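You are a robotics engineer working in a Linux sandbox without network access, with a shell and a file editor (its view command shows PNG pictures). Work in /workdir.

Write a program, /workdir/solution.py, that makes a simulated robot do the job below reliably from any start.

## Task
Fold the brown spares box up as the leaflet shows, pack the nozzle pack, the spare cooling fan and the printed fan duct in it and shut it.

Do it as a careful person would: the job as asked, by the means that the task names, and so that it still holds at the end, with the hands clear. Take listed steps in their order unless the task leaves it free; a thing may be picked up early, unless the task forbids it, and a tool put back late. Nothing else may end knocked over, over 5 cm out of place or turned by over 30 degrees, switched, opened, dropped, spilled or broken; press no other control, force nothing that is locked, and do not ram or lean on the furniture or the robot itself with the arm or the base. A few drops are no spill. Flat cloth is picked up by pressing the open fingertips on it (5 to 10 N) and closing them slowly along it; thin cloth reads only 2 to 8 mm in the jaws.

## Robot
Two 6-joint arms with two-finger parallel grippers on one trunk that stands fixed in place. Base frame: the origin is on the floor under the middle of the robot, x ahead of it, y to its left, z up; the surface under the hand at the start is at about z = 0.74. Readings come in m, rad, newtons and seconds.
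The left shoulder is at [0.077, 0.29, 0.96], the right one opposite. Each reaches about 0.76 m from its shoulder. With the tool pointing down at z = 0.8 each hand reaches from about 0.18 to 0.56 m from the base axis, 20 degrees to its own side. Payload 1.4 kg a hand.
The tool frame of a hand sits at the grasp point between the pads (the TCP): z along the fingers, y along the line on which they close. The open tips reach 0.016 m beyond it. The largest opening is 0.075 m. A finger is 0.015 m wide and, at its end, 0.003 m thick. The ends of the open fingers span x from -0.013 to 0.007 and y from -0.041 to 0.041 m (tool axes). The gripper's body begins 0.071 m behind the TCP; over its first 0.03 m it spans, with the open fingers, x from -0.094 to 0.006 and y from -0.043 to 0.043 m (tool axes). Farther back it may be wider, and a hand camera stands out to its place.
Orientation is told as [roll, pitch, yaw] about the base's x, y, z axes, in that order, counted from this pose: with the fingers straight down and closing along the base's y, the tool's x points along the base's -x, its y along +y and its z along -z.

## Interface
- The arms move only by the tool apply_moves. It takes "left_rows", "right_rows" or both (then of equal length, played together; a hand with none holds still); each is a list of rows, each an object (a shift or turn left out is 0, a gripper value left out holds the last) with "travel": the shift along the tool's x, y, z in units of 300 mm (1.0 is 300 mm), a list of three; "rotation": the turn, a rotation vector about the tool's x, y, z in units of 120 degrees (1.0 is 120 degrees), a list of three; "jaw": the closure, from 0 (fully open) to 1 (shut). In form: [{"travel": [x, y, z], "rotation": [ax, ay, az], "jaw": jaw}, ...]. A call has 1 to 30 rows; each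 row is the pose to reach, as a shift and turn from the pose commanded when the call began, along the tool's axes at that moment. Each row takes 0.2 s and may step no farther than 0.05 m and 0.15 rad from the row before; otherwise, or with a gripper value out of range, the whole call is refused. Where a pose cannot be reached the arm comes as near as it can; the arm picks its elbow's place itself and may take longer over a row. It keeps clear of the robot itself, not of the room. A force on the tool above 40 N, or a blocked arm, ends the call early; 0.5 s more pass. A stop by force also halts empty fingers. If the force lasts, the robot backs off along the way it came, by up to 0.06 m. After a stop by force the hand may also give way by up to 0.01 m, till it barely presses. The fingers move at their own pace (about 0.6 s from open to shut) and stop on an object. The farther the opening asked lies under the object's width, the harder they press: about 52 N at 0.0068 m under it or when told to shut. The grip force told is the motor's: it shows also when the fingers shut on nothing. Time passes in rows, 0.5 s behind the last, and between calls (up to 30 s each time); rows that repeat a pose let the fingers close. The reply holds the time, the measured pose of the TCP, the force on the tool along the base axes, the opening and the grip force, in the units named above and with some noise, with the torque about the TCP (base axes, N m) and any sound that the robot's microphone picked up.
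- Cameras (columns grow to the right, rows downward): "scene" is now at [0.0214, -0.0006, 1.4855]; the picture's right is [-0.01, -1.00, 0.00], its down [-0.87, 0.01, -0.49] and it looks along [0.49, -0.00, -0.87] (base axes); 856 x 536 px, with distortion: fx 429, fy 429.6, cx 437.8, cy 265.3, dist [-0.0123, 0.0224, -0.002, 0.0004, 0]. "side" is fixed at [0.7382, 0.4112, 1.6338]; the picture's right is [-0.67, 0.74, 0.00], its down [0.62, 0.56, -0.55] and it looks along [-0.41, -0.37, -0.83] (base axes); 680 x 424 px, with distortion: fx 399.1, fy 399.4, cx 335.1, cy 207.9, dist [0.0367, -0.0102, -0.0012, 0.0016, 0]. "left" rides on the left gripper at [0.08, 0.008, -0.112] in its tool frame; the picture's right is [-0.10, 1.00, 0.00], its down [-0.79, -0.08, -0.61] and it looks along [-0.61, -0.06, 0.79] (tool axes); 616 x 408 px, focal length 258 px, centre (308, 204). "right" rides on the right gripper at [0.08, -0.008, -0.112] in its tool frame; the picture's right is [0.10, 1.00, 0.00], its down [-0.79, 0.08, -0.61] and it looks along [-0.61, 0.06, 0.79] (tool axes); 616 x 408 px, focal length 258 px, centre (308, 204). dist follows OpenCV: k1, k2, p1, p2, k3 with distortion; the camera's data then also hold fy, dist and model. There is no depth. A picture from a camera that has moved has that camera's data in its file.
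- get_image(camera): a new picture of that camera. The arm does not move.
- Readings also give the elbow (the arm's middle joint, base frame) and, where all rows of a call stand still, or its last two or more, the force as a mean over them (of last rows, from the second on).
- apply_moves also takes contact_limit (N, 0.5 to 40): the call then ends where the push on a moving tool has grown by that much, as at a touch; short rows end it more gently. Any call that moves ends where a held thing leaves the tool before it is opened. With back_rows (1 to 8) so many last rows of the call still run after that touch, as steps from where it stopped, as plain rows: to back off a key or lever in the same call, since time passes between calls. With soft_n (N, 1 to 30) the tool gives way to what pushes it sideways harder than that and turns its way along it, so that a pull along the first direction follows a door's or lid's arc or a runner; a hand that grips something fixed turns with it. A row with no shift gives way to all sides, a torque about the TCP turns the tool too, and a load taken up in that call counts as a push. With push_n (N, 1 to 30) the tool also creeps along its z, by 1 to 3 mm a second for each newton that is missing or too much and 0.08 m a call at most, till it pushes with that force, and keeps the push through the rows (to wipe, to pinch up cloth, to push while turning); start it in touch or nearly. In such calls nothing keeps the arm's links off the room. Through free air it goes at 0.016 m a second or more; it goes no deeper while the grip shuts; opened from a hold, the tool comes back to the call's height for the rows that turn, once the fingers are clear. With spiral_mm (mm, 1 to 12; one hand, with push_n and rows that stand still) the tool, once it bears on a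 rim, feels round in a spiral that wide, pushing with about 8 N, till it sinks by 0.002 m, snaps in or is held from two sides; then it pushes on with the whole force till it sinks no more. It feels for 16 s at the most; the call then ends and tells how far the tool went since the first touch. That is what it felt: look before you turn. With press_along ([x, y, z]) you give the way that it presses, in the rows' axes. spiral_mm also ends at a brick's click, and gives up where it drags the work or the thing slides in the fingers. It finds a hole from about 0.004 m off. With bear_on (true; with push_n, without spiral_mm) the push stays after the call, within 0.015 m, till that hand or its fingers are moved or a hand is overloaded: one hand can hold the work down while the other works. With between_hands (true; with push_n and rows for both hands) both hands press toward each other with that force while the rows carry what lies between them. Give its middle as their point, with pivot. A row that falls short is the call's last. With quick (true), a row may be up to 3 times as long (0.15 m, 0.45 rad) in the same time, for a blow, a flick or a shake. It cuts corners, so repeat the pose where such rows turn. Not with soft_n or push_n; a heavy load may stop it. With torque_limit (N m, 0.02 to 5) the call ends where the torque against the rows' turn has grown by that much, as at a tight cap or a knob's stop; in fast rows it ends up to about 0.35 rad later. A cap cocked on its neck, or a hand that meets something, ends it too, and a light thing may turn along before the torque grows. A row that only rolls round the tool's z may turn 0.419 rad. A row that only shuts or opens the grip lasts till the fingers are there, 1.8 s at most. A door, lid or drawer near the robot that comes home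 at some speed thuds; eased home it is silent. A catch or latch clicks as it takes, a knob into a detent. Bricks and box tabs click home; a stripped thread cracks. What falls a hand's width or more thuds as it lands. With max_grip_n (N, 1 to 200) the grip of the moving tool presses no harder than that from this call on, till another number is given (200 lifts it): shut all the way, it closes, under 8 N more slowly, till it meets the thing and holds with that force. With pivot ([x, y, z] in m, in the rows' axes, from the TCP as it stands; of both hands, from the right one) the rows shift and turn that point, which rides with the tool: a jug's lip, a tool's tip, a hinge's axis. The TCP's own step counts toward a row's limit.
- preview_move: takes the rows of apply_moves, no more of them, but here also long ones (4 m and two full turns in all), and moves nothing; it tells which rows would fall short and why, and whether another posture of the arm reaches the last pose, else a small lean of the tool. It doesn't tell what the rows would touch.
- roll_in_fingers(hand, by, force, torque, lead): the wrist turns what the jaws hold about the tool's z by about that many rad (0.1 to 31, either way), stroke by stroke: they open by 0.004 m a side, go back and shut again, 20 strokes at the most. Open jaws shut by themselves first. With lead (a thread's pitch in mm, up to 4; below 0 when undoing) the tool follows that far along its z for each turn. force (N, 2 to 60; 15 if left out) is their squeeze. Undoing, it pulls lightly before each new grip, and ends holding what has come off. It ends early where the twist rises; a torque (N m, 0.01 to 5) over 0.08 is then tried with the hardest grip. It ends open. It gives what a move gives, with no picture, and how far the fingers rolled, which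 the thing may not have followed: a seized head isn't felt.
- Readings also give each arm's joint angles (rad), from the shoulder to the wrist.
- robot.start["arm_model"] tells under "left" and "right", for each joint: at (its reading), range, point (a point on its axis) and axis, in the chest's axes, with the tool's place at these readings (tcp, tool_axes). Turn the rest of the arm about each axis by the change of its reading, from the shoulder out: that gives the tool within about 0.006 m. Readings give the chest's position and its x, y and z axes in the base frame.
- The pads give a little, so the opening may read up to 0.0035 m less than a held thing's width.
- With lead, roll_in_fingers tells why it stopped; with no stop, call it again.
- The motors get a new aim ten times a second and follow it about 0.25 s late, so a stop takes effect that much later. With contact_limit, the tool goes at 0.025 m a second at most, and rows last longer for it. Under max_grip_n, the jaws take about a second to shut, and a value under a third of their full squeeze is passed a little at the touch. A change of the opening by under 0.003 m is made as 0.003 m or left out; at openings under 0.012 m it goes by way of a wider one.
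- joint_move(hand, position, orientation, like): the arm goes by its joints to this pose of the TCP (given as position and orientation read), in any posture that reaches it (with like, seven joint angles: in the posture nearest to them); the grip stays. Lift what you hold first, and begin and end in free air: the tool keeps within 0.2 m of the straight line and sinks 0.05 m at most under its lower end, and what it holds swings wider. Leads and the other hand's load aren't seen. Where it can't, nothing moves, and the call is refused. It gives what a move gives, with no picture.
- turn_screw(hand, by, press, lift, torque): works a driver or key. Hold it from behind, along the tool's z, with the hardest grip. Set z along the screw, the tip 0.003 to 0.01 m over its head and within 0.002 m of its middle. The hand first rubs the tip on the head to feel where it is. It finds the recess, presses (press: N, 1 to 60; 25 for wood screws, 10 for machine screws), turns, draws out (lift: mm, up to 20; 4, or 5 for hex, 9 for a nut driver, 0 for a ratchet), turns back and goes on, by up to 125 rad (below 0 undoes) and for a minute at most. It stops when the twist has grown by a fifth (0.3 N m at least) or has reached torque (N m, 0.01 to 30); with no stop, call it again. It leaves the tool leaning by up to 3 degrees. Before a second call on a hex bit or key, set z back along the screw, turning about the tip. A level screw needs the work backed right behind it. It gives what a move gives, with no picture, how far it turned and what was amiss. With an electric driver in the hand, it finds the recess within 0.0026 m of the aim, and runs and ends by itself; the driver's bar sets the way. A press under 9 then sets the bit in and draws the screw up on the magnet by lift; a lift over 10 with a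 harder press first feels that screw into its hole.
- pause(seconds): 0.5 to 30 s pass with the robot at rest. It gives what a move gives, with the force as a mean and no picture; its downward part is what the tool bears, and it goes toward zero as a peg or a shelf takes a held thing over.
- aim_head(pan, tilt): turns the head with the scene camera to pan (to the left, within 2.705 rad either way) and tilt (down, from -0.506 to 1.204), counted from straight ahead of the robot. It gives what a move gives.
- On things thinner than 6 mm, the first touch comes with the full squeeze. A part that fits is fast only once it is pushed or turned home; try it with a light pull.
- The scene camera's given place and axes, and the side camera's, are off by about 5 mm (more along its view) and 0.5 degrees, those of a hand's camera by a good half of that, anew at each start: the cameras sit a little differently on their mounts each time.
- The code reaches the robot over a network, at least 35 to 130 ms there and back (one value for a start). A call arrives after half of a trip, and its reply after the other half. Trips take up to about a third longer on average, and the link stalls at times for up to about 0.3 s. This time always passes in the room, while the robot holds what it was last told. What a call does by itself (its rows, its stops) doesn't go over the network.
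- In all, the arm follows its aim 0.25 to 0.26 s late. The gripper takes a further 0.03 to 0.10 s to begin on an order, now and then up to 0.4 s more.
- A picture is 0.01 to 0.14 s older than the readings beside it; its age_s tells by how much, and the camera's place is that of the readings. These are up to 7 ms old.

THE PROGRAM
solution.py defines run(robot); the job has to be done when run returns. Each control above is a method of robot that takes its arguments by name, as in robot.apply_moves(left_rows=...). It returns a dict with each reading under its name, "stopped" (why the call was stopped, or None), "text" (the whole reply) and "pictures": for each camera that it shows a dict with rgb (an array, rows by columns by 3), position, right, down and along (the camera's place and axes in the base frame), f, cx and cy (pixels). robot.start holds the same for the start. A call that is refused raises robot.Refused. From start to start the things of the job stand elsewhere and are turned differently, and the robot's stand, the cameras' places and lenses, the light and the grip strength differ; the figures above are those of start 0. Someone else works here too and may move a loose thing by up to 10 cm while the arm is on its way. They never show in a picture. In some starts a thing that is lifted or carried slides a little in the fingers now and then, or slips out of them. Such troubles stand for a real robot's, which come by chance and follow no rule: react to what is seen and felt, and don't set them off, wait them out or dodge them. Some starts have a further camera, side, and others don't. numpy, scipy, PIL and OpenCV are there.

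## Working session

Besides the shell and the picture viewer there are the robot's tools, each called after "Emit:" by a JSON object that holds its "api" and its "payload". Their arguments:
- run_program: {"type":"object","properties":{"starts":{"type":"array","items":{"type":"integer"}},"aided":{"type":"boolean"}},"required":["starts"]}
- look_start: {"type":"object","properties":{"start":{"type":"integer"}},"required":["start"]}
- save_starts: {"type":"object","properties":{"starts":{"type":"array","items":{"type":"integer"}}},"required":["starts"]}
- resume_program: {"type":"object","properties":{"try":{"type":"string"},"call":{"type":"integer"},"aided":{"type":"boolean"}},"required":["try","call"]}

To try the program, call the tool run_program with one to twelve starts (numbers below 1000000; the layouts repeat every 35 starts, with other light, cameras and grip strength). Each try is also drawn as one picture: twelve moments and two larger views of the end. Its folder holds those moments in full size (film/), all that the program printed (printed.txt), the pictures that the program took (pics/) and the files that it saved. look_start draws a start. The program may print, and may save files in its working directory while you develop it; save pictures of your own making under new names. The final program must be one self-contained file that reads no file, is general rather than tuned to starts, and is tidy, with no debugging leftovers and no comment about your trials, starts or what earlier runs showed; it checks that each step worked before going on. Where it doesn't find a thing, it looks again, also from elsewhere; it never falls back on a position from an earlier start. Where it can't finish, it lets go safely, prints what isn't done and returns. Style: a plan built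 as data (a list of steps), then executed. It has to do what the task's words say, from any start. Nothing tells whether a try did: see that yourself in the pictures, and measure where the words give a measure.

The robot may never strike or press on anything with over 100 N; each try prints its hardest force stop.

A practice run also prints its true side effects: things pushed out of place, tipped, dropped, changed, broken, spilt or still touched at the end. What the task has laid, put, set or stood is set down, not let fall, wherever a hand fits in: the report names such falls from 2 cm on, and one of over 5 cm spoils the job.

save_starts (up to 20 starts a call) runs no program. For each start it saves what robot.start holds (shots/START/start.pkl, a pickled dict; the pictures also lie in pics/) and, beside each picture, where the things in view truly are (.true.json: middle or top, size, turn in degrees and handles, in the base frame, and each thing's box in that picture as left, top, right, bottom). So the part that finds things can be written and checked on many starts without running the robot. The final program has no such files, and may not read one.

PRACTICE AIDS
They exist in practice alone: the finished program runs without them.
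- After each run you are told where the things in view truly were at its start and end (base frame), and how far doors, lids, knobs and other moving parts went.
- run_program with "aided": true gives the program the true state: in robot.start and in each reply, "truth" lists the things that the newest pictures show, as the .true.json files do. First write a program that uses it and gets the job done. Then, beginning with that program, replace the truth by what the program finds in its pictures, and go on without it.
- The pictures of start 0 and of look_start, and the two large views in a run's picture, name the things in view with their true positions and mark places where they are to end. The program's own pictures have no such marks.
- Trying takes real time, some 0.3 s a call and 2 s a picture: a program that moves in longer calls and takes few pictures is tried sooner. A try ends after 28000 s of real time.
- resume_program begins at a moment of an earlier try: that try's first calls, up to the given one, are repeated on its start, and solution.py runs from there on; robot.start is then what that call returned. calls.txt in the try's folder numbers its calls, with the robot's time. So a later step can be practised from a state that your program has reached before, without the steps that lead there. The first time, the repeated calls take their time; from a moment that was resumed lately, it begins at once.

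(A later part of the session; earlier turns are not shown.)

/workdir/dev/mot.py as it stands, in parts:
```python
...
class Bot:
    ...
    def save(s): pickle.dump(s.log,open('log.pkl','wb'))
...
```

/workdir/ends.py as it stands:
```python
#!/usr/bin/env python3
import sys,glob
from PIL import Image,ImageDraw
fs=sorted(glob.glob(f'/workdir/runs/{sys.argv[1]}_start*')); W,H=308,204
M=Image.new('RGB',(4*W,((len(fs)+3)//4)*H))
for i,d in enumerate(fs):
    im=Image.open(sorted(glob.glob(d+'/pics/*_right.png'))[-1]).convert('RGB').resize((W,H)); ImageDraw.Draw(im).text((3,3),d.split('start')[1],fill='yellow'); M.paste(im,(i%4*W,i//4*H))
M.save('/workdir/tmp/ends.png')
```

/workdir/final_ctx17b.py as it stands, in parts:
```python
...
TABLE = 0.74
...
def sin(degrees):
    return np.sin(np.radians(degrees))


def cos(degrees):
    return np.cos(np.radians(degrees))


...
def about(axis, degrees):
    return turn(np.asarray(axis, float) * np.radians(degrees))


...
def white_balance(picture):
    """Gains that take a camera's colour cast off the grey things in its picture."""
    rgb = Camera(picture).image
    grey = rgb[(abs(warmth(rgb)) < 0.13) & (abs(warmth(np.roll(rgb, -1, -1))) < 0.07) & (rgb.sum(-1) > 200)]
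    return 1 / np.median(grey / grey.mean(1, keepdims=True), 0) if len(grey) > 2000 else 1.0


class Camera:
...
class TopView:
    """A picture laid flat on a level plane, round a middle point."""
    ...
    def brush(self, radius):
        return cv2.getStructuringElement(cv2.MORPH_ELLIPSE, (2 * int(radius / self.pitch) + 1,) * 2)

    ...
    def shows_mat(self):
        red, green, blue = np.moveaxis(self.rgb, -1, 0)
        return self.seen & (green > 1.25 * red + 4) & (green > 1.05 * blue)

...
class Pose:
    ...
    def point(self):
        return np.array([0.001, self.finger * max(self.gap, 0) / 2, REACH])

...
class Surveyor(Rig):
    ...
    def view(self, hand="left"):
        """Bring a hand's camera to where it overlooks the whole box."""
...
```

View /workdir/runs/115_start225/film.png

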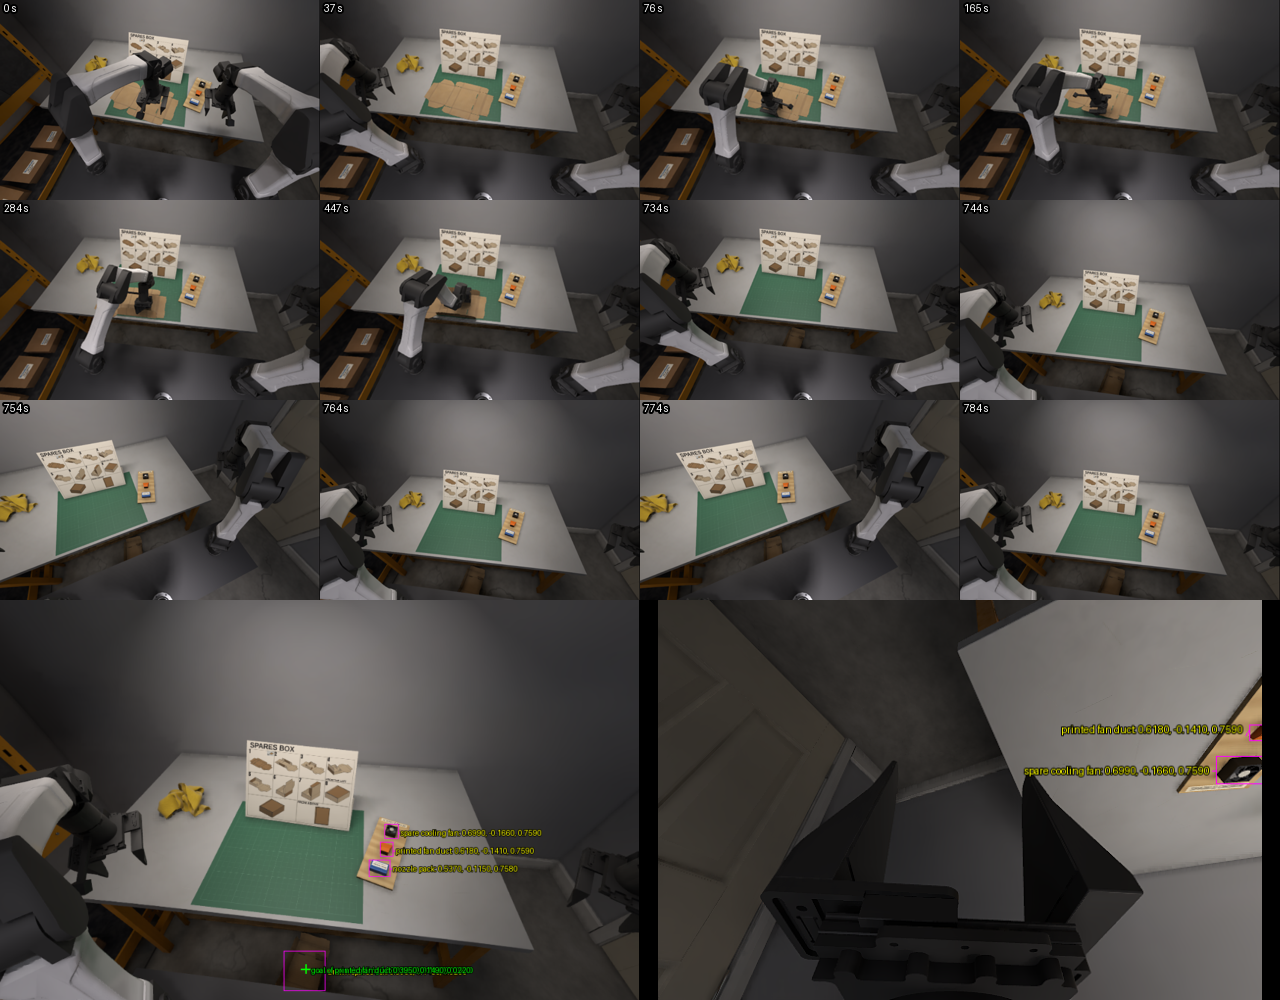

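```bash
cd /workdir && cat > mont.py <<'E'
#!/usr/bin/env python3
import sys
from PIL import Image,ImageDraw
run,n=sys.argv[1],sys.argv[2:]
w,h=462,306;rows=(len(n)+2)//3
M=Image.new('RGB',(3*w,rows*h))
for i,k in enumerate(n):
    x=Image.open(f'runs/{run}/pics/{k}.png').convert('RGB').resize((w,h)).point(lambda v:min(255,int(v*1.3))); ImageDraw.Draw(x).text((3,3),k,fill='yellow'); M.paste(x,((i%3)*w,(i//3)*h))
M.save('tmp/m.png')
E
chmod +x mont.py; ./mont.py 115_start225 229_left 238_left 249_left 253_left 256_right 258_right 262_right; awk '$1>208 && $1<240{printf "%s:%s:%s ", $1,$2,substr($4,1,1)}' runs/115_start225/calls.txt; sed -n '228,300p' src/60_fold.py | grep -v "^ *trace(\|^ *log("
```

```text
209:671.6:g 210:685.2:a 211:686.2:a 212:686.2:g 213:694.0:a 214:695.3:a 215:695.4:g 216:696.4:a 217:696.4:g 218:699.5:a 219:703.7:a 220:706.3:a 221:706.3:g 222:713.1:a 223:719.7:a 224:724.6:a 225:731.3:a 226:732.6:a 227:733.4:a 228:734.2:a 229:734.2:g 230:735.8:a 231:735.8:g 232:737.7:a 233:737.8:g 234:739.4:a 235:739.4:g 236:740.4:a 237:741.4:a 238:742.1:a 239:742.9:a     def box_course(self):
        """The box on its way to lying square in its lane, within easy reach and clear of board and leaflet."""
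        box, (inside, x, y) = self.box, self.lane
        middle = box.at(*BLANK_MIDDLE)
        rim = np.einsum("nij,nj->ni", box.turns[EDGE_PANEL], EDGE_POINT) + box.shifts[EDGE_PANEL]
        rim = (rim[::4] - middle) @ box.R
        xs, ys = self.table_edge + np.arange(inside, 0.3, 0.01), np.arange(0.08, 0.42, 0.01)
        grid, course = np.array(list(product(xs, ys, [middle[2]]))), []
        handy = np.array([x, y + BLANK_MIDDLE[1] / 1000, middle[2]])
        for yaw in np.linspace(box.yaw, 0, int(abs(box.yaw) / 10) + 2)[1:]:
            R = about(Z, yaw)
            room = [block_distance(grid[:, None] + rim @ R.T, *self.room.blocks[name]) for name in ("board", "leaflet")]
            cost = norm((grid - handy) * (2, 1, 0)) + 30 * np.maximum(0.025 - np.min(room, (0, 2)), 0)
            course.append(Box(grid[cost.argmin()] - R @ BLANK_MIDDLE / 1000, R, box.angles))
        return course

    def sliding(self, course, name, along, pitch, flip):
        """The poses of a hand that has a side between its pads and takes the box along the course."""
        sx = AWAY[INDEX[name], 0]
        return [held(box, name, (sx * 119, along), 90 + 90 * sx + pitch, flip) for box in [self.box] + course]

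    def plan_slide(self, hand, course):
        """The grip on a raised side that gets farthest along the course, and through how many poses it gets."""
        def worth(way):
            postures, margins = self.rehearse(hand, self.sliding(course, *way)) if self.box[way[0]] > 25 else ((), ())
            return len(postures) + min(margins[-1], 0.4) - abs(way[2]) / 300 - abs(way[1]) / 600 if postures else 0

        way = max(product(("sideL", "sideR"), (0, 25, -25), (0, 20, -20, 35, -35), (1, -1)), key=worth)
        return way, int(worth(way) + 0.2)

    def slide_box(self, hand, course):
        """Grip a raised side and take the box along as much of the course as the arm can; returns whether it could."""
        way, count = self.plan_slide(hand, course)
        if count < 2:
            return False

        def opened(pose, back):
            return pose.changed(-back * pose.R[:, 2], gap=0.03)

        self.go(hand, opened(self.sliding(course, *way)[0], 0.04))
        self.look(hand)
        stroke = self.sliding(course, *way)[:count]
        self.grip_card(hand, opened(stroke[0], 0), stroke[0])
        self.follow(0.006, **{hand: [pose.changed(force=-Z) for pose in stroke[1:]]})
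        self.follow(**{hand: [opened(stroke[-1], 0)] * 3 + [opened(stroke[-1], 0.04)]})
        self.belief.place(*course[count - 2].p[:2], course[count - 2].yaw, 0.008, 4)
        self.look(hand)
        return True

    def raise_handle(self, hand):
        """Raise a side, or raise it farther, for the hand to slide the box by."""
        handy = self.arms[hand].points[0] + 0.38 * X
        for name in sorted(("sideL", "sideR"), key=lambda s: norm(Crease(self.box, s).origin - handy) - self.box[s]):
            start = self.box[name]
            with suppress(OutOfReach):
                self.raise_panel(hand, name, 49.2, 89, 60 if start < 50 else 80, beyond=6, places=(0, 25, -25))
            if self.box[name] > max(40, start):
                return
        raise Setback(f"the {hand} arm gets no hold on either side")

    def lay_box(self, hand, *lane):
        self.lane = lane
        for _ in range(8):
            course = self.box_course()
            if abs(self.box.yaw) < 5 and (abs(course[-1].p - self.box.p) < (0.012, 0.03, 1)).all():
                return
            if not self.slide_box(hand, course):
                self.raise_handle(hand)
        raise Setback("the box does not slide into place")
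```

View /workdir/tmp/m.png

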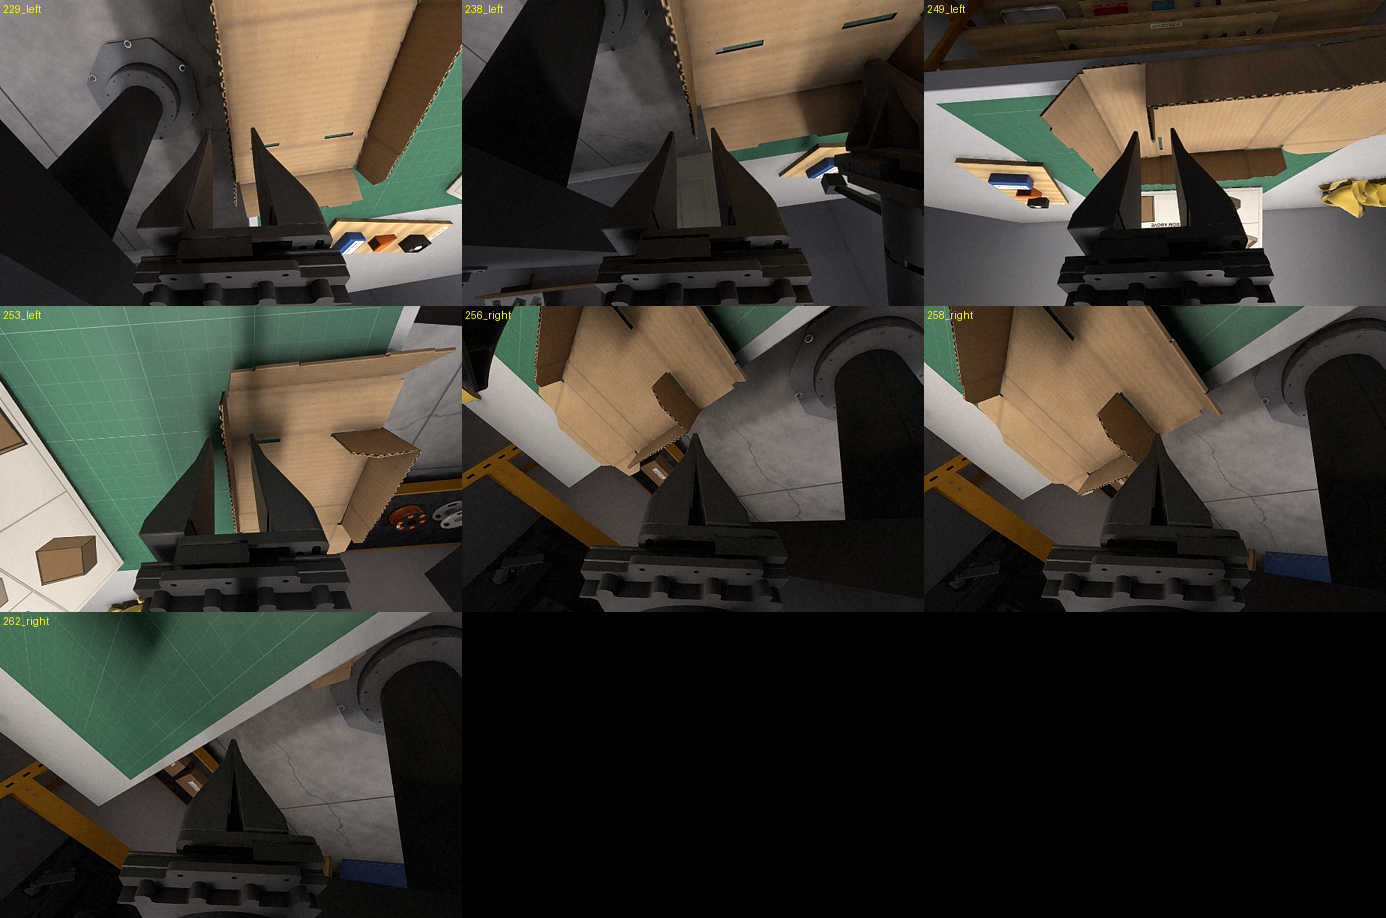

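```bash
cd /workdir && grep -n "table_edge" src/*.py | cut -c1-170; sed -n '/def find_surroundings/,/def find_spare/p' src/55_survey.py; sed -n '/def .*edge/,/^$/p' src/47_find.py; grep -n "BLANK_MIDDLE =" src/*.py; ls shots | wc -l; grep -h "edge" runs/09[479]_start*/log.txt | grep -v seen | head -8
```

```text
src/55_survey.py:22:        self.table_edge, self.glance, self.spares = 0.0, None, {}
src/55_survey.py:53:        card, on_table = view.shows_card(), view.points[..., 0] > self.table_edge
src/55_survey.py:68:        self.table_edge = (np.percentile(mat[:, 0], 1) if len(mat) > 500 else self.box.p[0] - 0.1) - 0.017
src/55_survey.py:72:                                   view.points[..., 0] > self.table_edge)
src/55_survey.py:73:        log('  room',f'{contrast:.3f}',fm(leaflet,1,3),f'board {fit:.2f}',fm(foot,1e3),yaw,f'edge {self.table_edge:.3f}')
src/55_survey.py:88:        return view.find(view.shows(name), [SPARES[name]], yaws, 0.008, view.points[..., 0] > self.table_edge)
src/60_fold.py:234:        xs, ys = self.table_edge + np.arange(inside, 0.3, 0.01), np.arange(0.08, 0.42, 0.01)
src/70_pack.py:47:            level = all(self.ground(point)[2] == foot[2] for point in rim) and rim[:, 0].min() > self.table_edge
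src/90_plan.py:59:        plain = (block_distance(beneath, *self.room.blocks["board"]) > 0.025) & (beneath[..., 0] > self.table_edge)
    def find_surroundings(self, camera):
        view = TopView(camera, (0.5, 0.0, TABLE), (0.4, 0.65), 0.004, self.room.hides)
        mat = view.points[view.shows_mat()]
        self.table_edge = (np.percentile(mat[:, 0], 1) if len(mat) > 500 else self.box.p[0] - 0.1) - 0.017
        contrast, leaflet = find_leaflet(camera, self.box.p, self.room.hides)
        view.seen &= self.box.distance(view.points) > 0.008
        fit, foot, yaw = view.find(view.warmth > 0.13, [BOARD], range(0, 180, 3), 0.012,
                                   view.points[..., 0] > self.table_edge)
        log('  room',f'{contrast:.3f}',fm(leaflet,1,3),f'board {fit:.2f}',fm(foot,1e3),yaw,f'edge {self.table_edge:.3f}')
        self.room.blocks.update(leaflet=leaflet_block(*leaflet), board=block_round(BOARD, foot, yaw))
        return contrast > 0.04 and fit > 0.45

    def ground(self, place):
        """The point of the board or else the table under this place."""
        on_board = block_distance(np.r_[place[:2], TABLE + 0.004], *self.room.blocks["board"]) < 0
        return np.r_[place[:2], TABLE + BOARD[:, 2].max() * on_board]

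    def hides_spares(self, eye, points):
        share = np.minimum(self.box.cast(eye, points)[1], 1)
        return self.room.hides(eye, points) | (eye[2] + share * (points[:, 2] - eye[2]) > TABLE + 0.03)

    def match_spare(self, name, camera, middle, reach, pitch, yaws):
        view = TopView(camera, middle, reach, pitch, self.hides_spares)
        return view.find(view.shows(name), [SPARES[name]], yaws, 0.008, view.points[..., 0] > self.table_edge)

    def find_spare(self, name, camera, near=None, reach=0.3, pitch=0.002):
src/55_survey.py:14:BLANK_MIDDLE = (0, 50, 0)
55
  room 0.108 0.672,0.266,3.960 board 0.77 490,-190,740 96 edge 0.295
  room 0.107 0.669,0.266,3.960 board 0.77 488,-190,740 96 edge 0.291
  room 0.097 0.664,0.133,1.320 board 0.79 484,-182,740 141 edge 0.303
  room 0.102 0.663,0.140,0.000 board 0.79 482,-176,740 141 edge 0.299
  room 0.097 0.658,0.137,0.000 board 0.79 476,-178,740 141 edge 0.299
  room 0.112 0.611,0.187,3.960 board 0.76 534,-178,740 93 edge 0.243
  room 0.110 0.609,0.189,5.280 board 0.76 530,-174,740 93 edge 0.239
  room 0.099 0.574,0.290,-1.320 board 0.78 486,-148,740 129 edge 0.195
```

```bash
cd /workdir && sed -n '/^class TopView/,/^def find_leaflet/p' src/47_find.py | head -75; sed -n 16,64p src/55_survey.py | grep -v "^ *log("; sed -n 1,25p dev/off.py | cut -c1-220
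```

```text
class TopView:
    """A picture laid flat on a level plane, round a middle point."""

    def __init__(self, camera, middle, reach, pitch, hidden):
        self.eye, self.middle, self.pitch = camera.p, np.array(middle, float), pitch
        xs, ys = (np.arange(-r, r, pitch) for r in np.broadcast_to(reach, 2))
        self.points = middle + np.stack(np.broadcast_arrays(xs[:, None], ys, 0.0), -1)
        self.rgb = camera.colours(camera.project(self.points))
        covered = [hidden(camera.p, rows.reshape(-1, 3)) for rows in np.array_split(self.points, 8)]
        self.seen = camera.sees(self.points) & ~np.concatenate(covered).reshape(self.rgb.shape[:2])
        self.warmth, self.light = warmth(self.rgb), self.rgb.sum(-1)

    def brush(self, radius):
        return cv2.getStructuringElement(cv2.MORPH_ELLIPSE, (2 * int(radius / self.pitch) + 1,) * 2)

    def shows_card(self):
        return (self.warmth > 0.13) & (self.warmth < 0.45)

    def shows_mat(self):
        red, green, blue = np.moveaxis(self.rgb, -1, 0)
        return self.seen & (green > 1.25 * red + 4) & (green > 1.05 * blue)

    def filled(self, mask):
        """The mask with each of its patches filled out to its convex hull."""
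        mask = cv2.morphologyEx(mask.astype(np.uint8), cv2.MORPH_CLOSE, self.brush(0.005))
        for outline in cv2.findContours(mask, cv2.RETR_EXTERNAL, cv2.CHAIN_APPROX_SIMPLE)[0]:
            if len(outline) > 2 and np.ptp(outline, axis=0).max() * self.pitch < 0.1:
                cv2.fillConvexPoly(mask, cv2.convexHull(outline), 1)
        return mask > 0

    def around(self, mask, radius):
        return cv2.dilate(mask.astype(np.uint8), self.brush(radius)) > 0

    def shows(self, spare):
        """Where the colours of a spare are: the duct is orange, the fan black, the pack blue round a white label."""
        red, green, blue = np.moveaxis(self.rgb, -1, 0)
        usual = np.percentile(self.light[self.seen], 60) if self.seen.any() else 0
        bluish = self.seen & (blue > 1.35 * red + 8) & (blue > 1.1 * green)
        if spare == DUCT:
            return self.warmth > 0.36
        if spare == FAN:
            dark = self.seen & (self.light < 0.43 * usual) & ~bluish
            core = self.filled(dark & (abs(self.warmth) < 0.15))
            more = dark & (abs(self.warmth) < 0.3) & self.around(core, 0.005)
            more |= dark & (self.light < 0.25 * usual) & (abs(self.warmth) < 0.2) & self.around(core, 0.025)
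        else:
            core = self.filled(bluish)
            label = ((self.light > 1.2 * usual) & (self.warmth < 0.12)).astype(np.uint8)
            _, patches, sizes, _ = cv2.connectedComponentsWithStats(label)
            label = (label > 0) & (sizes[patches, cv2.CC_STAT_AREA] * self.pitch ** 2 < 0.002)
            flank = (self.light < 0.3 * usual) & (self.warmth < 0.04) & ~self.shows_mat()
            more = label & self.around(core, 0.03) | flank & self.around(core, 0.012)
        shown = (core | self.seen & more).astype(np.uint8)
        return cv2.morphologyEx(shown, cv2.MORPH_CLOSE, self.brush(0.012)) > 0

    def find(self, shown, solids, yaws, band, allowed=True):
        """Where a thing of these solids covers what is shown best, with none of it in a band around.

        Returns the fit (1 at best), the thing's foot and its yaw.
        """
        def shadow(points):
            rays = points + self.middle - self.eye
            return (self.eye - self.middle + rays * (self.middle - self.eye)[2] / rays[:, 2:])[:, 1::-1] / self.pitch

        best = -1, self.middle, 0
        for yaw in yaws:
            outlines = [shadow(solid @ about(Z, yaw).T) for solid in solids]
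            half = int(abs(np.vstack(outlines)).max() + band / self.pitch) + 2
            inside = np.zeros((2 * half + 1,) * 2, np.uint8)
            for outline in outlines:
                cv2.fillConvexPoly(inside, cv2.convexHull(np.int32((outline + half) * 16)), 1, shift=4)
            around = cv2.dilate(inside, self.brush(band)) - inside
            pattern = (inside / inside.sum() - around / around.sum()).astype(np.float32) / 2
            evidence = np.pad(np.where(shown, 1, -1) * self.seen, half).astype(np.float32)
            fit = np.where(allowed, cv2.matchTemplate(evidence, pattern, cv2.TM_CCORR), -1)

class Surveyor(Rig):
    """Finds the things on the table."""

    def __init__(self, robot):
        super().__init__(robot)
        self.table_edge, self.glance, self.spares = 0.0, None, {}
        self.stowed = {}          # place (mm) and yaw in the box of each spare that is packed
        self.carrying = None      # name of the spare in the right hand, with the side and pitch of the grip

    def park(self, *hands):
        for hand in hands or HANDS:
            side = 1 if hand == "left" else -1
            outward = np.array([1, 0.6 * side, 0])
            gap = 0.0 if self.carrying and hand == "right" else OPEN
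            self.go(hand, Pose((0.33, side * 0.5, 0.975), tool_axes(0.2 * outward - Z, camera=-outward), gap), 0.06)

    def search(self, what, find):
        """Turn the head from glance to glance till find succeeds on its picture."""
        for glance in sorted(GLANCES, key=lambda g: g != self.glance):
            if glance != self.glance:
                self.take(self.robot.aim_head(pan=glance[0], tilt=glance[1]))
                self.belief.forget_scene()
                self.glance = glance
            if find(self.picture("scene")):
                return
        raise Setback(f"the {what} is not to be seen")

    def unsure(self):
        """The choices of angles for the creases that were being bent when last seen."""
        return next((choices for choices in FOLD_CHOICES if self.belief.spread(next(iter(choices[0]))) > 20), [{}])

    def find_box(self, camera):
        box = self.box
        view = TopView(camera, (*box.p[:2], TABLE), (0.3, 0.5), 0.004, self.room.hides)
        if "board" in self.room.blocks:
            view.seen &= block_distance(view.points, *self.room.blocks["board"]) > 0.006
        card, on_table = view.shows_card(), view.points[..., 0] > self.table_edge
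        shapes = [[(box.folded(**choice).corners(name) - box.p) @ box.R for name in NAMES] for choice in self.unsure()]
        for most in (40,) if self.belief.locked else (40, 180) if box.angles.any() else (180,):
            yaws = round(box.yaw) + np.arange(-most, most, 4)
            fit, foot, yaw = max((view.find(card, shape, yaws, 0.016, on_table) for shape in shapes), key=itemgetter(0))
            if fit > 0.7:
                break
        if fit > 0.4:
            self.belief.place(foot[0], foot[1], yaw)
        return fit > 0.4

"""offline: camera of a saved picture under the belief of a mark"""
import sys; sys.path.insert(0,'/workdir/dev')
from dry import *
from PIL import Image
def load(run,n,name):
    d=glob.glob(f'/workdir/runs/{run}*')[0]; j=json.load(open(f'{d}/pics/{n:03d}_{name}.json')); j['rgb']=np.array(Image.open(f'{d}/pics/{n:03d}_{name}.png').convert('RGB')); return j
def pics(run,name):
    d=glob.glob(f'/workdir/runs/{run}*')[0]; return sorted(int(os.path.basename(f).split('_')[0]) for f in glob.glob(f'{d}/pics/*_{name}.png'))
def cam(rig,run,n,name):
    c=Camera(load(run,n,name),white_balance(load(run,0,name)))
    if name in HANDS:
        a=rig.arms[name]; R=c.R@a.eye_axes.T; p=c.p-R@a.eye; q=a.facing(np.arctan2(*(p-a.points[0])[1::-1]))
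        for _ in range(100):
            h,A,pts,ax=a.chain(q); q=np.clip(q+damped(a.jacobian(h,pts,ax),np.r_[p-h,rotvec(R@A.T)]),*a.limits)
        a.q=q; a.aim=q.copy(); a.errors['play']=np.zeros(6)
    rig.belief.set_camera(c,name); c.mark_robot(rig.room.hides); return c
def start_truth(s): return {k:(np.array(t['centre']),t['yaw']) for k,t in truth(s).items() if k in('pack','fan','duct')}
KEY={PACK:'pack',FAN:'fan',DUCT:'duct'}
def draw(c,name,foot,yaw,im,col):
    uv=c.project(SPARES[name]@about(Z,yaw).T+foot); cv2.polylines(im,[cv2.convexHull(np.int32(uv*8))],True,col,1,cv2.LINE_AA,3)
```

```bash
cd /workdir && cat > tmp/e1.py <<'E'
import runpy,glob,json,os,numpy as np,cv2
from PIL import Image
G=runpy.run_path('final_ctx17b.py'); globals().update({k:v for k,v in G.items() if not k.startswith('__')})
def load(f):
    j=json.load(open(f[:-3]+'json')); j['rgb']=np.array(Image.open(f).convert('RGB')); return j
def near_edge(view):
    mat = view.points[cv2.morphologyEx(view.shows_mat().astype(np.uint8), cv2.MORPH_OPEN, view.brush(0.004)) > 0]
    def edge(yaw):
        inward = about(Z, yaw) @ X
        first = np.percentile(mat @ inward, 0.3)
        return np.maximum(first + 0.015 - mat @ inward, 0).sum(), yaw, first
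    return max(map(edge, np.arange(-25, 25, 0.5)))
tiles=[]
for d in sorted(glob.glob('runs/104_*')+glob.glob('runs/108_*')+glob.glob('runs/115_*')):
    fs=sorted(glob.glob(d+'/pics/*_scene.png')); g=white_balance(load(fs[0])); out=[]
    for f in fs[1:2]+fs[4:5]+fs[8:9]+fs[-1:]:
        v=TopView(Camera(load(f),g),(0.5,0,TABLE),(0.4,0.65),0.004,lambda e,p:np.zeros(len(p),bool))
        s,yaw,first=near_edge(v); old=np.percentile(v.points[v.shows_mat()][:,0],1)
        at=lambda y:(first-y*sin(yaw))/cos(yaw)
        out.append(f'{yaw:5.1f} {at(0.12):.3f}')
        if len(out)==1:
            head=f'{d[-3:]} old {old:.3f} d12 {1e3*(at(0.12)-old):3.0f} d30 {1e3*(at(0.3)-old):3.0f}'
            im=np.clip(v.rgb*1.2,0,255).astype(np.uint8).copy()
            P=lambda y,o:(int((y+.65)/.004),int((at(y)-o-.1)/.004))
            for y in np.arange(-0.3,0.65,0.06): cv2.circle(im,P(y,0.02),1,(255,0,0),-1)
            im=im[:120,100:][::-1,::-1].copy(); cv2.putText(im,d[-3:],(2,12),0,0.4,(255,255,0)); tiles.append(im)
    print(head,' |'.join(out))
Image.fromarray(np.vstack([np.hstack(tiles[i:i+6]) for i in range(0,36,6)])).save('tmp/m.png')
E
python3 tmp/e1.py
```

```text
200 old 0.316 d12   0 d30   0   0.0 0.316 |  0.0 0.316 |  0.0 0.316 |  0.0 0.316
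201 old 0.308 d12   0 d30   0   0.0 0.308 |  0.0 0.308 |  0.0 0.308
202 old 0.308 d12   0 d30   0   0.0 0.308 |  0.0 0.308 |  0.0 0.308
203 old 0.256 d12   0 d30   0   0.0 0.256 |  0.0 0.256 |  0.0 0.256
204 old 0.312 d12   0 d30   0   0.0 0.312 |  0.0 0.312 |  0.0 0.312
205 old 0.264 d12  -3 d30  -4   0.5 0.261 |  0.5 0.261 |  0.5 0.261 |  0.5 0.261
206 old 0.268 d12  -4 d30  -4   0.0 0.264 |  0.0 0.264 |  0.0 0.264 |  0.0 0.264
207 old 0.264 d12   0 d30   0   0.0 0.264 | -0.5 0.265 |  0.0 0.264
208 old 0.312 d12   0 d30   0   0.0 0.312 |  0.0 0.312 |  0.0 0.312
209 old 0.264 d12   0 d30   0   0.0 0.264 |  0.0 0.264 |  0.0 0.264 |  0.0 0.264
210 old 0.204 d12   0 d30   0   0.0 0.204 |  0.0 0.204 |  0.0 0.204
211 old 0.264 d12   0 d30   0   0.0 0.264 |  0.0 0.264 |  0.0 0.264
212 old 0.368 d12  -0 d30   1  -0.5 0.368 | -0.5 0.368 |  2.5 0.364 | -0.5 0.367
213 old 0.308 d12   0 d30   2  -0.5 0.308 | -0.5 0.308 |-25.0 0.324 |-25.0 0.324
214 old 0.312 d12  -2 d30  -4   0.5 0.310 |  0.5 0.310 |  0.5 0.310
215 old 0.308 d12   0 d30   0   0.0 0.308 |  0.0 0.308 |  0.0 0.308
216 old 0.356 d12   0 d30   0   0.0 0.356 |  0.0 0.356 |  0.0 0.356 |  0.0 0.356
217 old 0.252 d12   1 d30  -0   0.5 0.253 |  0.5 0.253 |  0.5 0.253
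218 old 0.208 d12   0 d30   0   0.0 0.208 |  0.0 0.208 |  0.0 0.208
219 old 0.312 d12   0 d30   0   0.0 0.312 |  0.0 0.312 |  0.0 0.312 |  0.0 0.312
220 old 0.268 d12   0 d30   0   0.0 0.268 |  0.0 0.268 |  0.0 0.268
221 old 0.216 d12   0 d30   0   0.0 0.216 |  0.0 0.216 |  0.0 0.216 |  0.0 0.216
222 old 0.256 d12   1 d30  -2   1.0 0.257 |  1.0 0.257 |  1.0 0.257
223 old 0.272 d12   0 d30   0   0.0 0.272 |  0.0 0.272 |  0.0 0.272 |  0.0 0.272
224 old 0.358 d12  -0 d30  -2   0.5 0.358 |  0.5 0.358 |  0.5 0.358
225 old 0.356 d12  -3 d30  -2  -0.5 0.353 | -0.5 0.353 |  0.0 0.352 |  0.0 0.356
226 old 0.308 d12  -2 d30  -7   1.5 0.306 |  1.5 0.306 |  1.5 0.306
227 old 0.320 d12  -3 d30  -1  -0.5 0.317 | -1.0 0.318 | -0.5 0.318 | -0.5 0.318
228 old 0.264 d12   0 d30   0   0.0 0.264 |  0.0 0.264 |  0.0 0.264
229 old 0.364 d12   0 d30   0   0.0 0.364 |  0.0 0.364 |  0.0 0.364 |  0.0 0.364
230 old 0.268 d12  -3 d30   0  -1.0 0.265 | -1.0 0.265 | -1.0 0.265
231 old 0.260 d12  -2 d30  -4   0.5 0.258 |  0.5 0.258 |  0.0 0.260 |  0.0 0.260
232 old 0.308 d12   0 d30   0   0.0 0.308 |  0.0 0.308 |  0.0 0.308
233 old 0.320 d12   0 d30   0   0.0 0.320 |  0.0 0.320 |  0.0 0.320
234 old 0.356 d12   0 d30   0   0.0 0.356 |  0.0 0.356 |  0.5 0.359 |  0.5 0.359
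235 old 0.312 d12   0 d30   0   0.0 0.312 |  0.0 0.312 |  2.0 0.308 |  2.5 0.306
```

View /workdir/tmp/m.png

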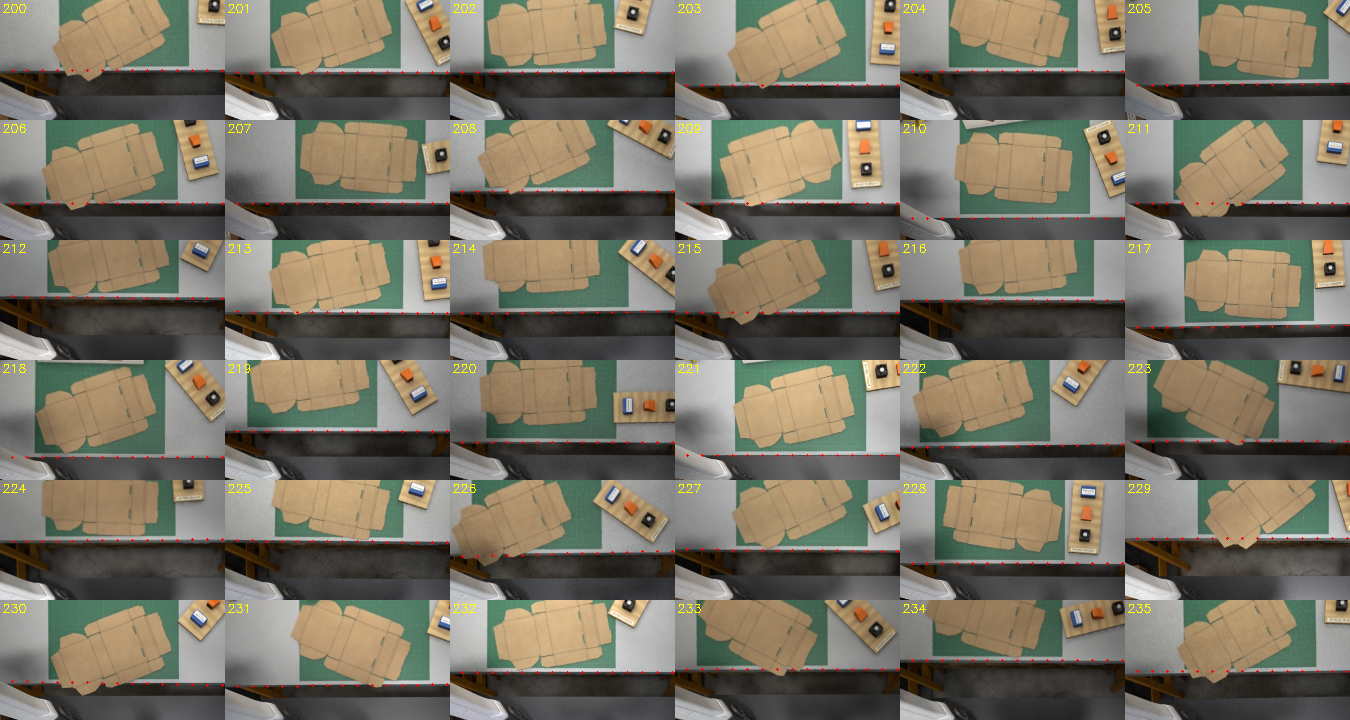

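```bash
cd /workdir && cat > tmp/e2.py <<'E'
import runpy,glob,json,os,numpy as np,cv2
from PIL import Image
G=runpy.run_path('final_ctx17b.py'); globals().update({k:v for k,v in G.items() if not k.startswith('__')})
def load(f):
    j=json.load(open(f[:-3]+'json')); j['rgb']=np.array(Image.open(f).convert('RGB')); return j
d='runs/115_start225/pics/';tiles=[]
for n in '213_left 215_left 221_left 224_left 229_left 231_left 234_right 238_left 249_left 253_left 256_right 258_right'.split():
    v=TopView(Camera(load(d+n+'.png'),white_balance(load(d+'000_'+n[4:]+'.png'))),(0.42,0.18,TABLE),(0.14,0.16),0.001,lambda e,p:np.zeros(len(p),bool))
    im=(np.clip(v.rgb*1.2,0,255)*v.seen[...,None]).astype(np.uint8)
    im[60,::4]=(255,0,0); im[134,::4]=(0,0,255)
    im=im[::-1,::-1].copy(); cv2.putText(im,n,(2,12),0,0.4,(255,255,0)); tiles.append(im)
Image.fromarray(np.vstack([np.hstack(tiles[i:i+4]) for i in range(0,12,4)])).save('tmp/m.png')
E
python3 tmp/e2.py
```

```text
(no output)
```

View /workdir/tmp/m.png

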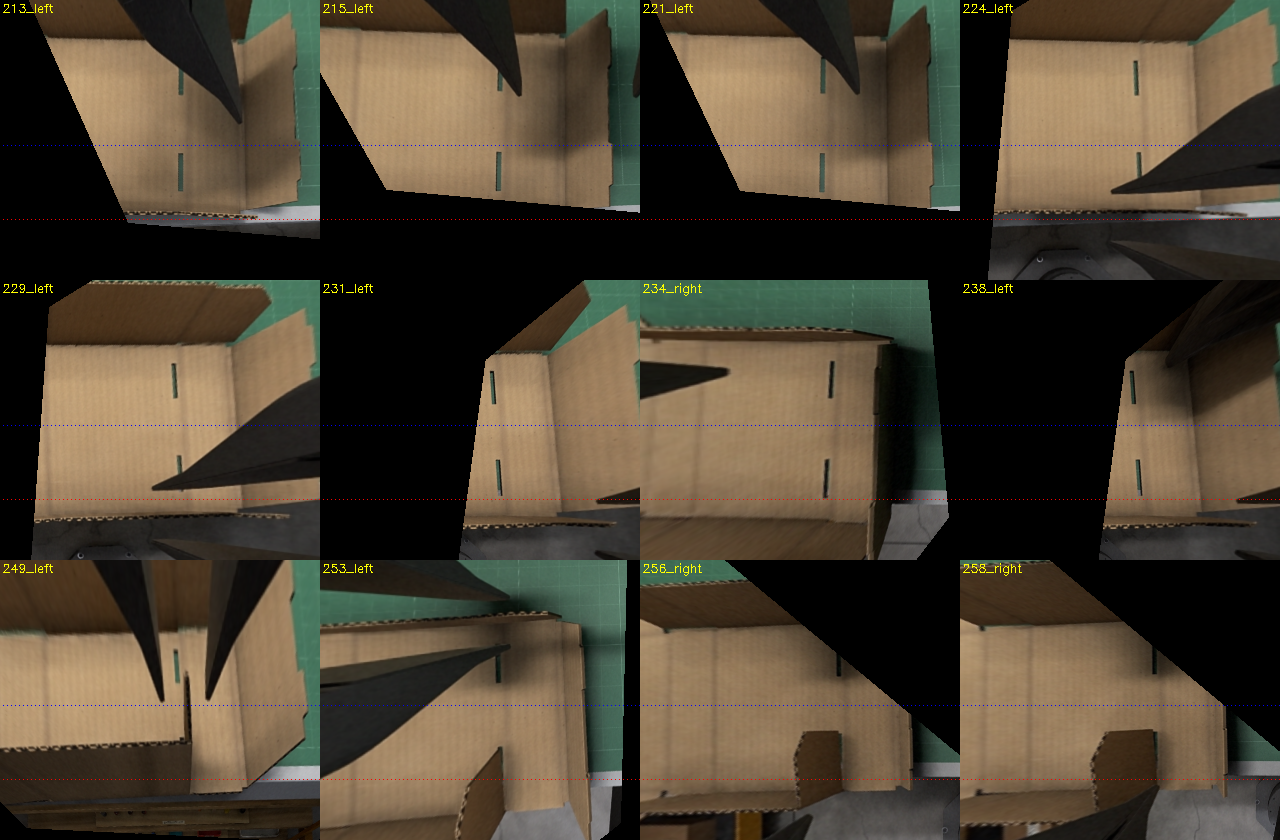

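```bash
cd /workdir && for s in 231 235 229 230; do echo "== $s"; python3 - <<E
L=[l.split() for l in open('runs/115_start$s/calls.txt')]
t=[float(l[1]) for l in L]
for i in range(1,len(L)):
    if L[i][3]=='pause' and 1.3<t[i]-t[i-1]<1.9:
        print(' '.join(f"{L[k][0]}{L[k][3][0]}{t[k]-t[k-1]:.1f}" for k in range(i,i+42)))
E
done; ./ends.py 115
```

```text
== 231
259p1.6 260a2.5 261a6.6 262a6.6 263a2.7 264j0.8 265a6.8 266j0.8 267a0.9 268a0.8 269g0.1 270a2.7 271g0.1 272g0.4 273a2.5 274g0.2 275g0.4 276g0.7 277g0.5 278a7.2 279g0.1 280a2.3 281a2.0 282a1.6 283a2.6 284g0.1 285a6.0 286a3.1 287g0.1 288a1.5 289g0.0 290a3.4 291a4.4 292g0.1 293a3.0 294a1.4 295a1.4 296a0.8 297a0.8 298a0.8 299a1.4 300a0.8
304p1.7 305a3.7 306a1.2 307p3.6 308a4.2 309a2.2 310a4.0 311g0.1 312a2.9 313a1.6 314a1.3 315a1.5 316a1.1 317p2.6 318a2.2 319a1.0 320p2.6 321a1.6 322a2.0 323a1.3 324a1.0 325a1.2 326p2.7 327a1.8 328a1.0 329p2.6 330a6.7 331a5.6 332a4.4 333a6.8 334a1.6 335j1.0 336a5.9 337j0.8 338g0.1 339a3.5 340g0.1 341a3.3 342a1.6 343a3.4 344p10.6 345a4.0
== 235
235p1.6 236a2.8 237a6.4 238a6.7 239a0.8 240a3.0 241j0.8 242a6.4 243j0.8 244a0.8 245a0.9 246g0.1 247a3.0 248g0.1 249g0.4 250a3.0 251g0.1 252g0.5 253g0.7 254g0.5 255a7.1 256g0.1 257a2.5 258a2.6 259a1.8 260a2.7 261g0.1 262a6.0 263a3.2 264g0.1 265a1.3 266g0.2 267a3.1 268a4.4 269g0.1 270a2.7 271a1.4 272a0.8 273a0.9 274a0.8 275a1.4 276a0.9
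286p1.6 287a3.7 288a1.3 289p3.6 290a4.2 291a3.4 292a4.0 293g0.1 294a2.9 295a1.6 296a1.3 297a1.0 298a1.0 299p2.7 300a2.1 301a1.1 302p2.6 303a1.9 304a0.8 305p2.6 306a1.8 307a1.0 308p2.7 309a6.6 310a5.7 311a4.4 312a6.7 313a1.3 314a5.9 315g0.1 316a3.6 317g0.1 318a3.3 319a1.7 320a2.8 321p10.7 322a4.0 323g0.1 324a2.0 325g0.2 326a3.9 327a1.6
== 229
304p1.6 305a3.7 306a1.4 307p3.6 308a4.2 309a4.0 310a3.9 311g0.1 312a3.2 313a1.6 314a1.3 315a1.0 316a0.9 317p2.6 318a1.6 319a1.0 320p2.6 321a1.5 322a0.8 323p2.6 324a1.6 325a0.8 326p2.6 327a1.6 328a0.8 329p2.5 330a1.7 331a1.1 332p2.6 333a1.6 334a0.8 335p2.6 336a6.6 337a5.6 338a6.0 339a6.7 340a1.2 341a5.9 342g0.0 343a1.1 344a0.8 345a2.6
404p1.6 405a3.3 406a1.2 407p3.6 408a4.2 409a3.8 410a4.7 411g0.1 412a2.9 413a1.6 414a1.2 415a0.9 416a1.6 417p2.5 418a1.6 419a1.0 420p2.6 421a1.4 422a3.0 423a1.2 424a1.0 425a1.4 426p2.5 427a2.6 428a3.0 429a4.2 430a1.3 431g0.1 432a2.9 433a1.8 434a1.2 435a1.0 436a1.0 437p2.5 438a2.0 439a1.5 440p2.6 441a1.6 442a0.8 443p2.6 444a1.5 445a1.0
487p1.6 488a3.2 489a1.2 490p3.6 491a4.2 492a4.7 493a3.8 494g0.0 495a2.9 496a1.6 497a1.2 498a1.1 499a1.0 500p2.6 501a1.6 502a1.1 503p2.6 504a1.9 505a2.0 506a1.2 507a1.0 508a1.2 509p2.6 510a1.8 511a1.0 512p2.7 513a6.7 514a5.4 515a4.6 516a6.8 517a1.2 518j0.8 519a5.8 520j0.8 521g0.1 522a3.5 523g0.1 524a3.3 525a1.8 526a2.8 527p10.6 528a4.0
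== 230
261p1.5 262a3.8 263a1.4 264p3.6 265a4.1 266a2.4 267a3.1 268g0.1 269a3.2 270a1.6 271a1.1 272a1.0 273a1.0 274p2.6 275a1.4 276a1.8 277a1.4 278a1.0 279a1.3 280p2.5 281a1.8 282a1.0 283p2.6 284a6.6 285a5.6 286a4.4 287a6.7 288a0.8 289j0.7 290a4.5 291j0.8 292g0.1 293a3.9 294g0.1 295a3.2 296a1.8 297a3.4 298p10.6 299a3.8 300g0.1 301a2.0 302g0.1
```

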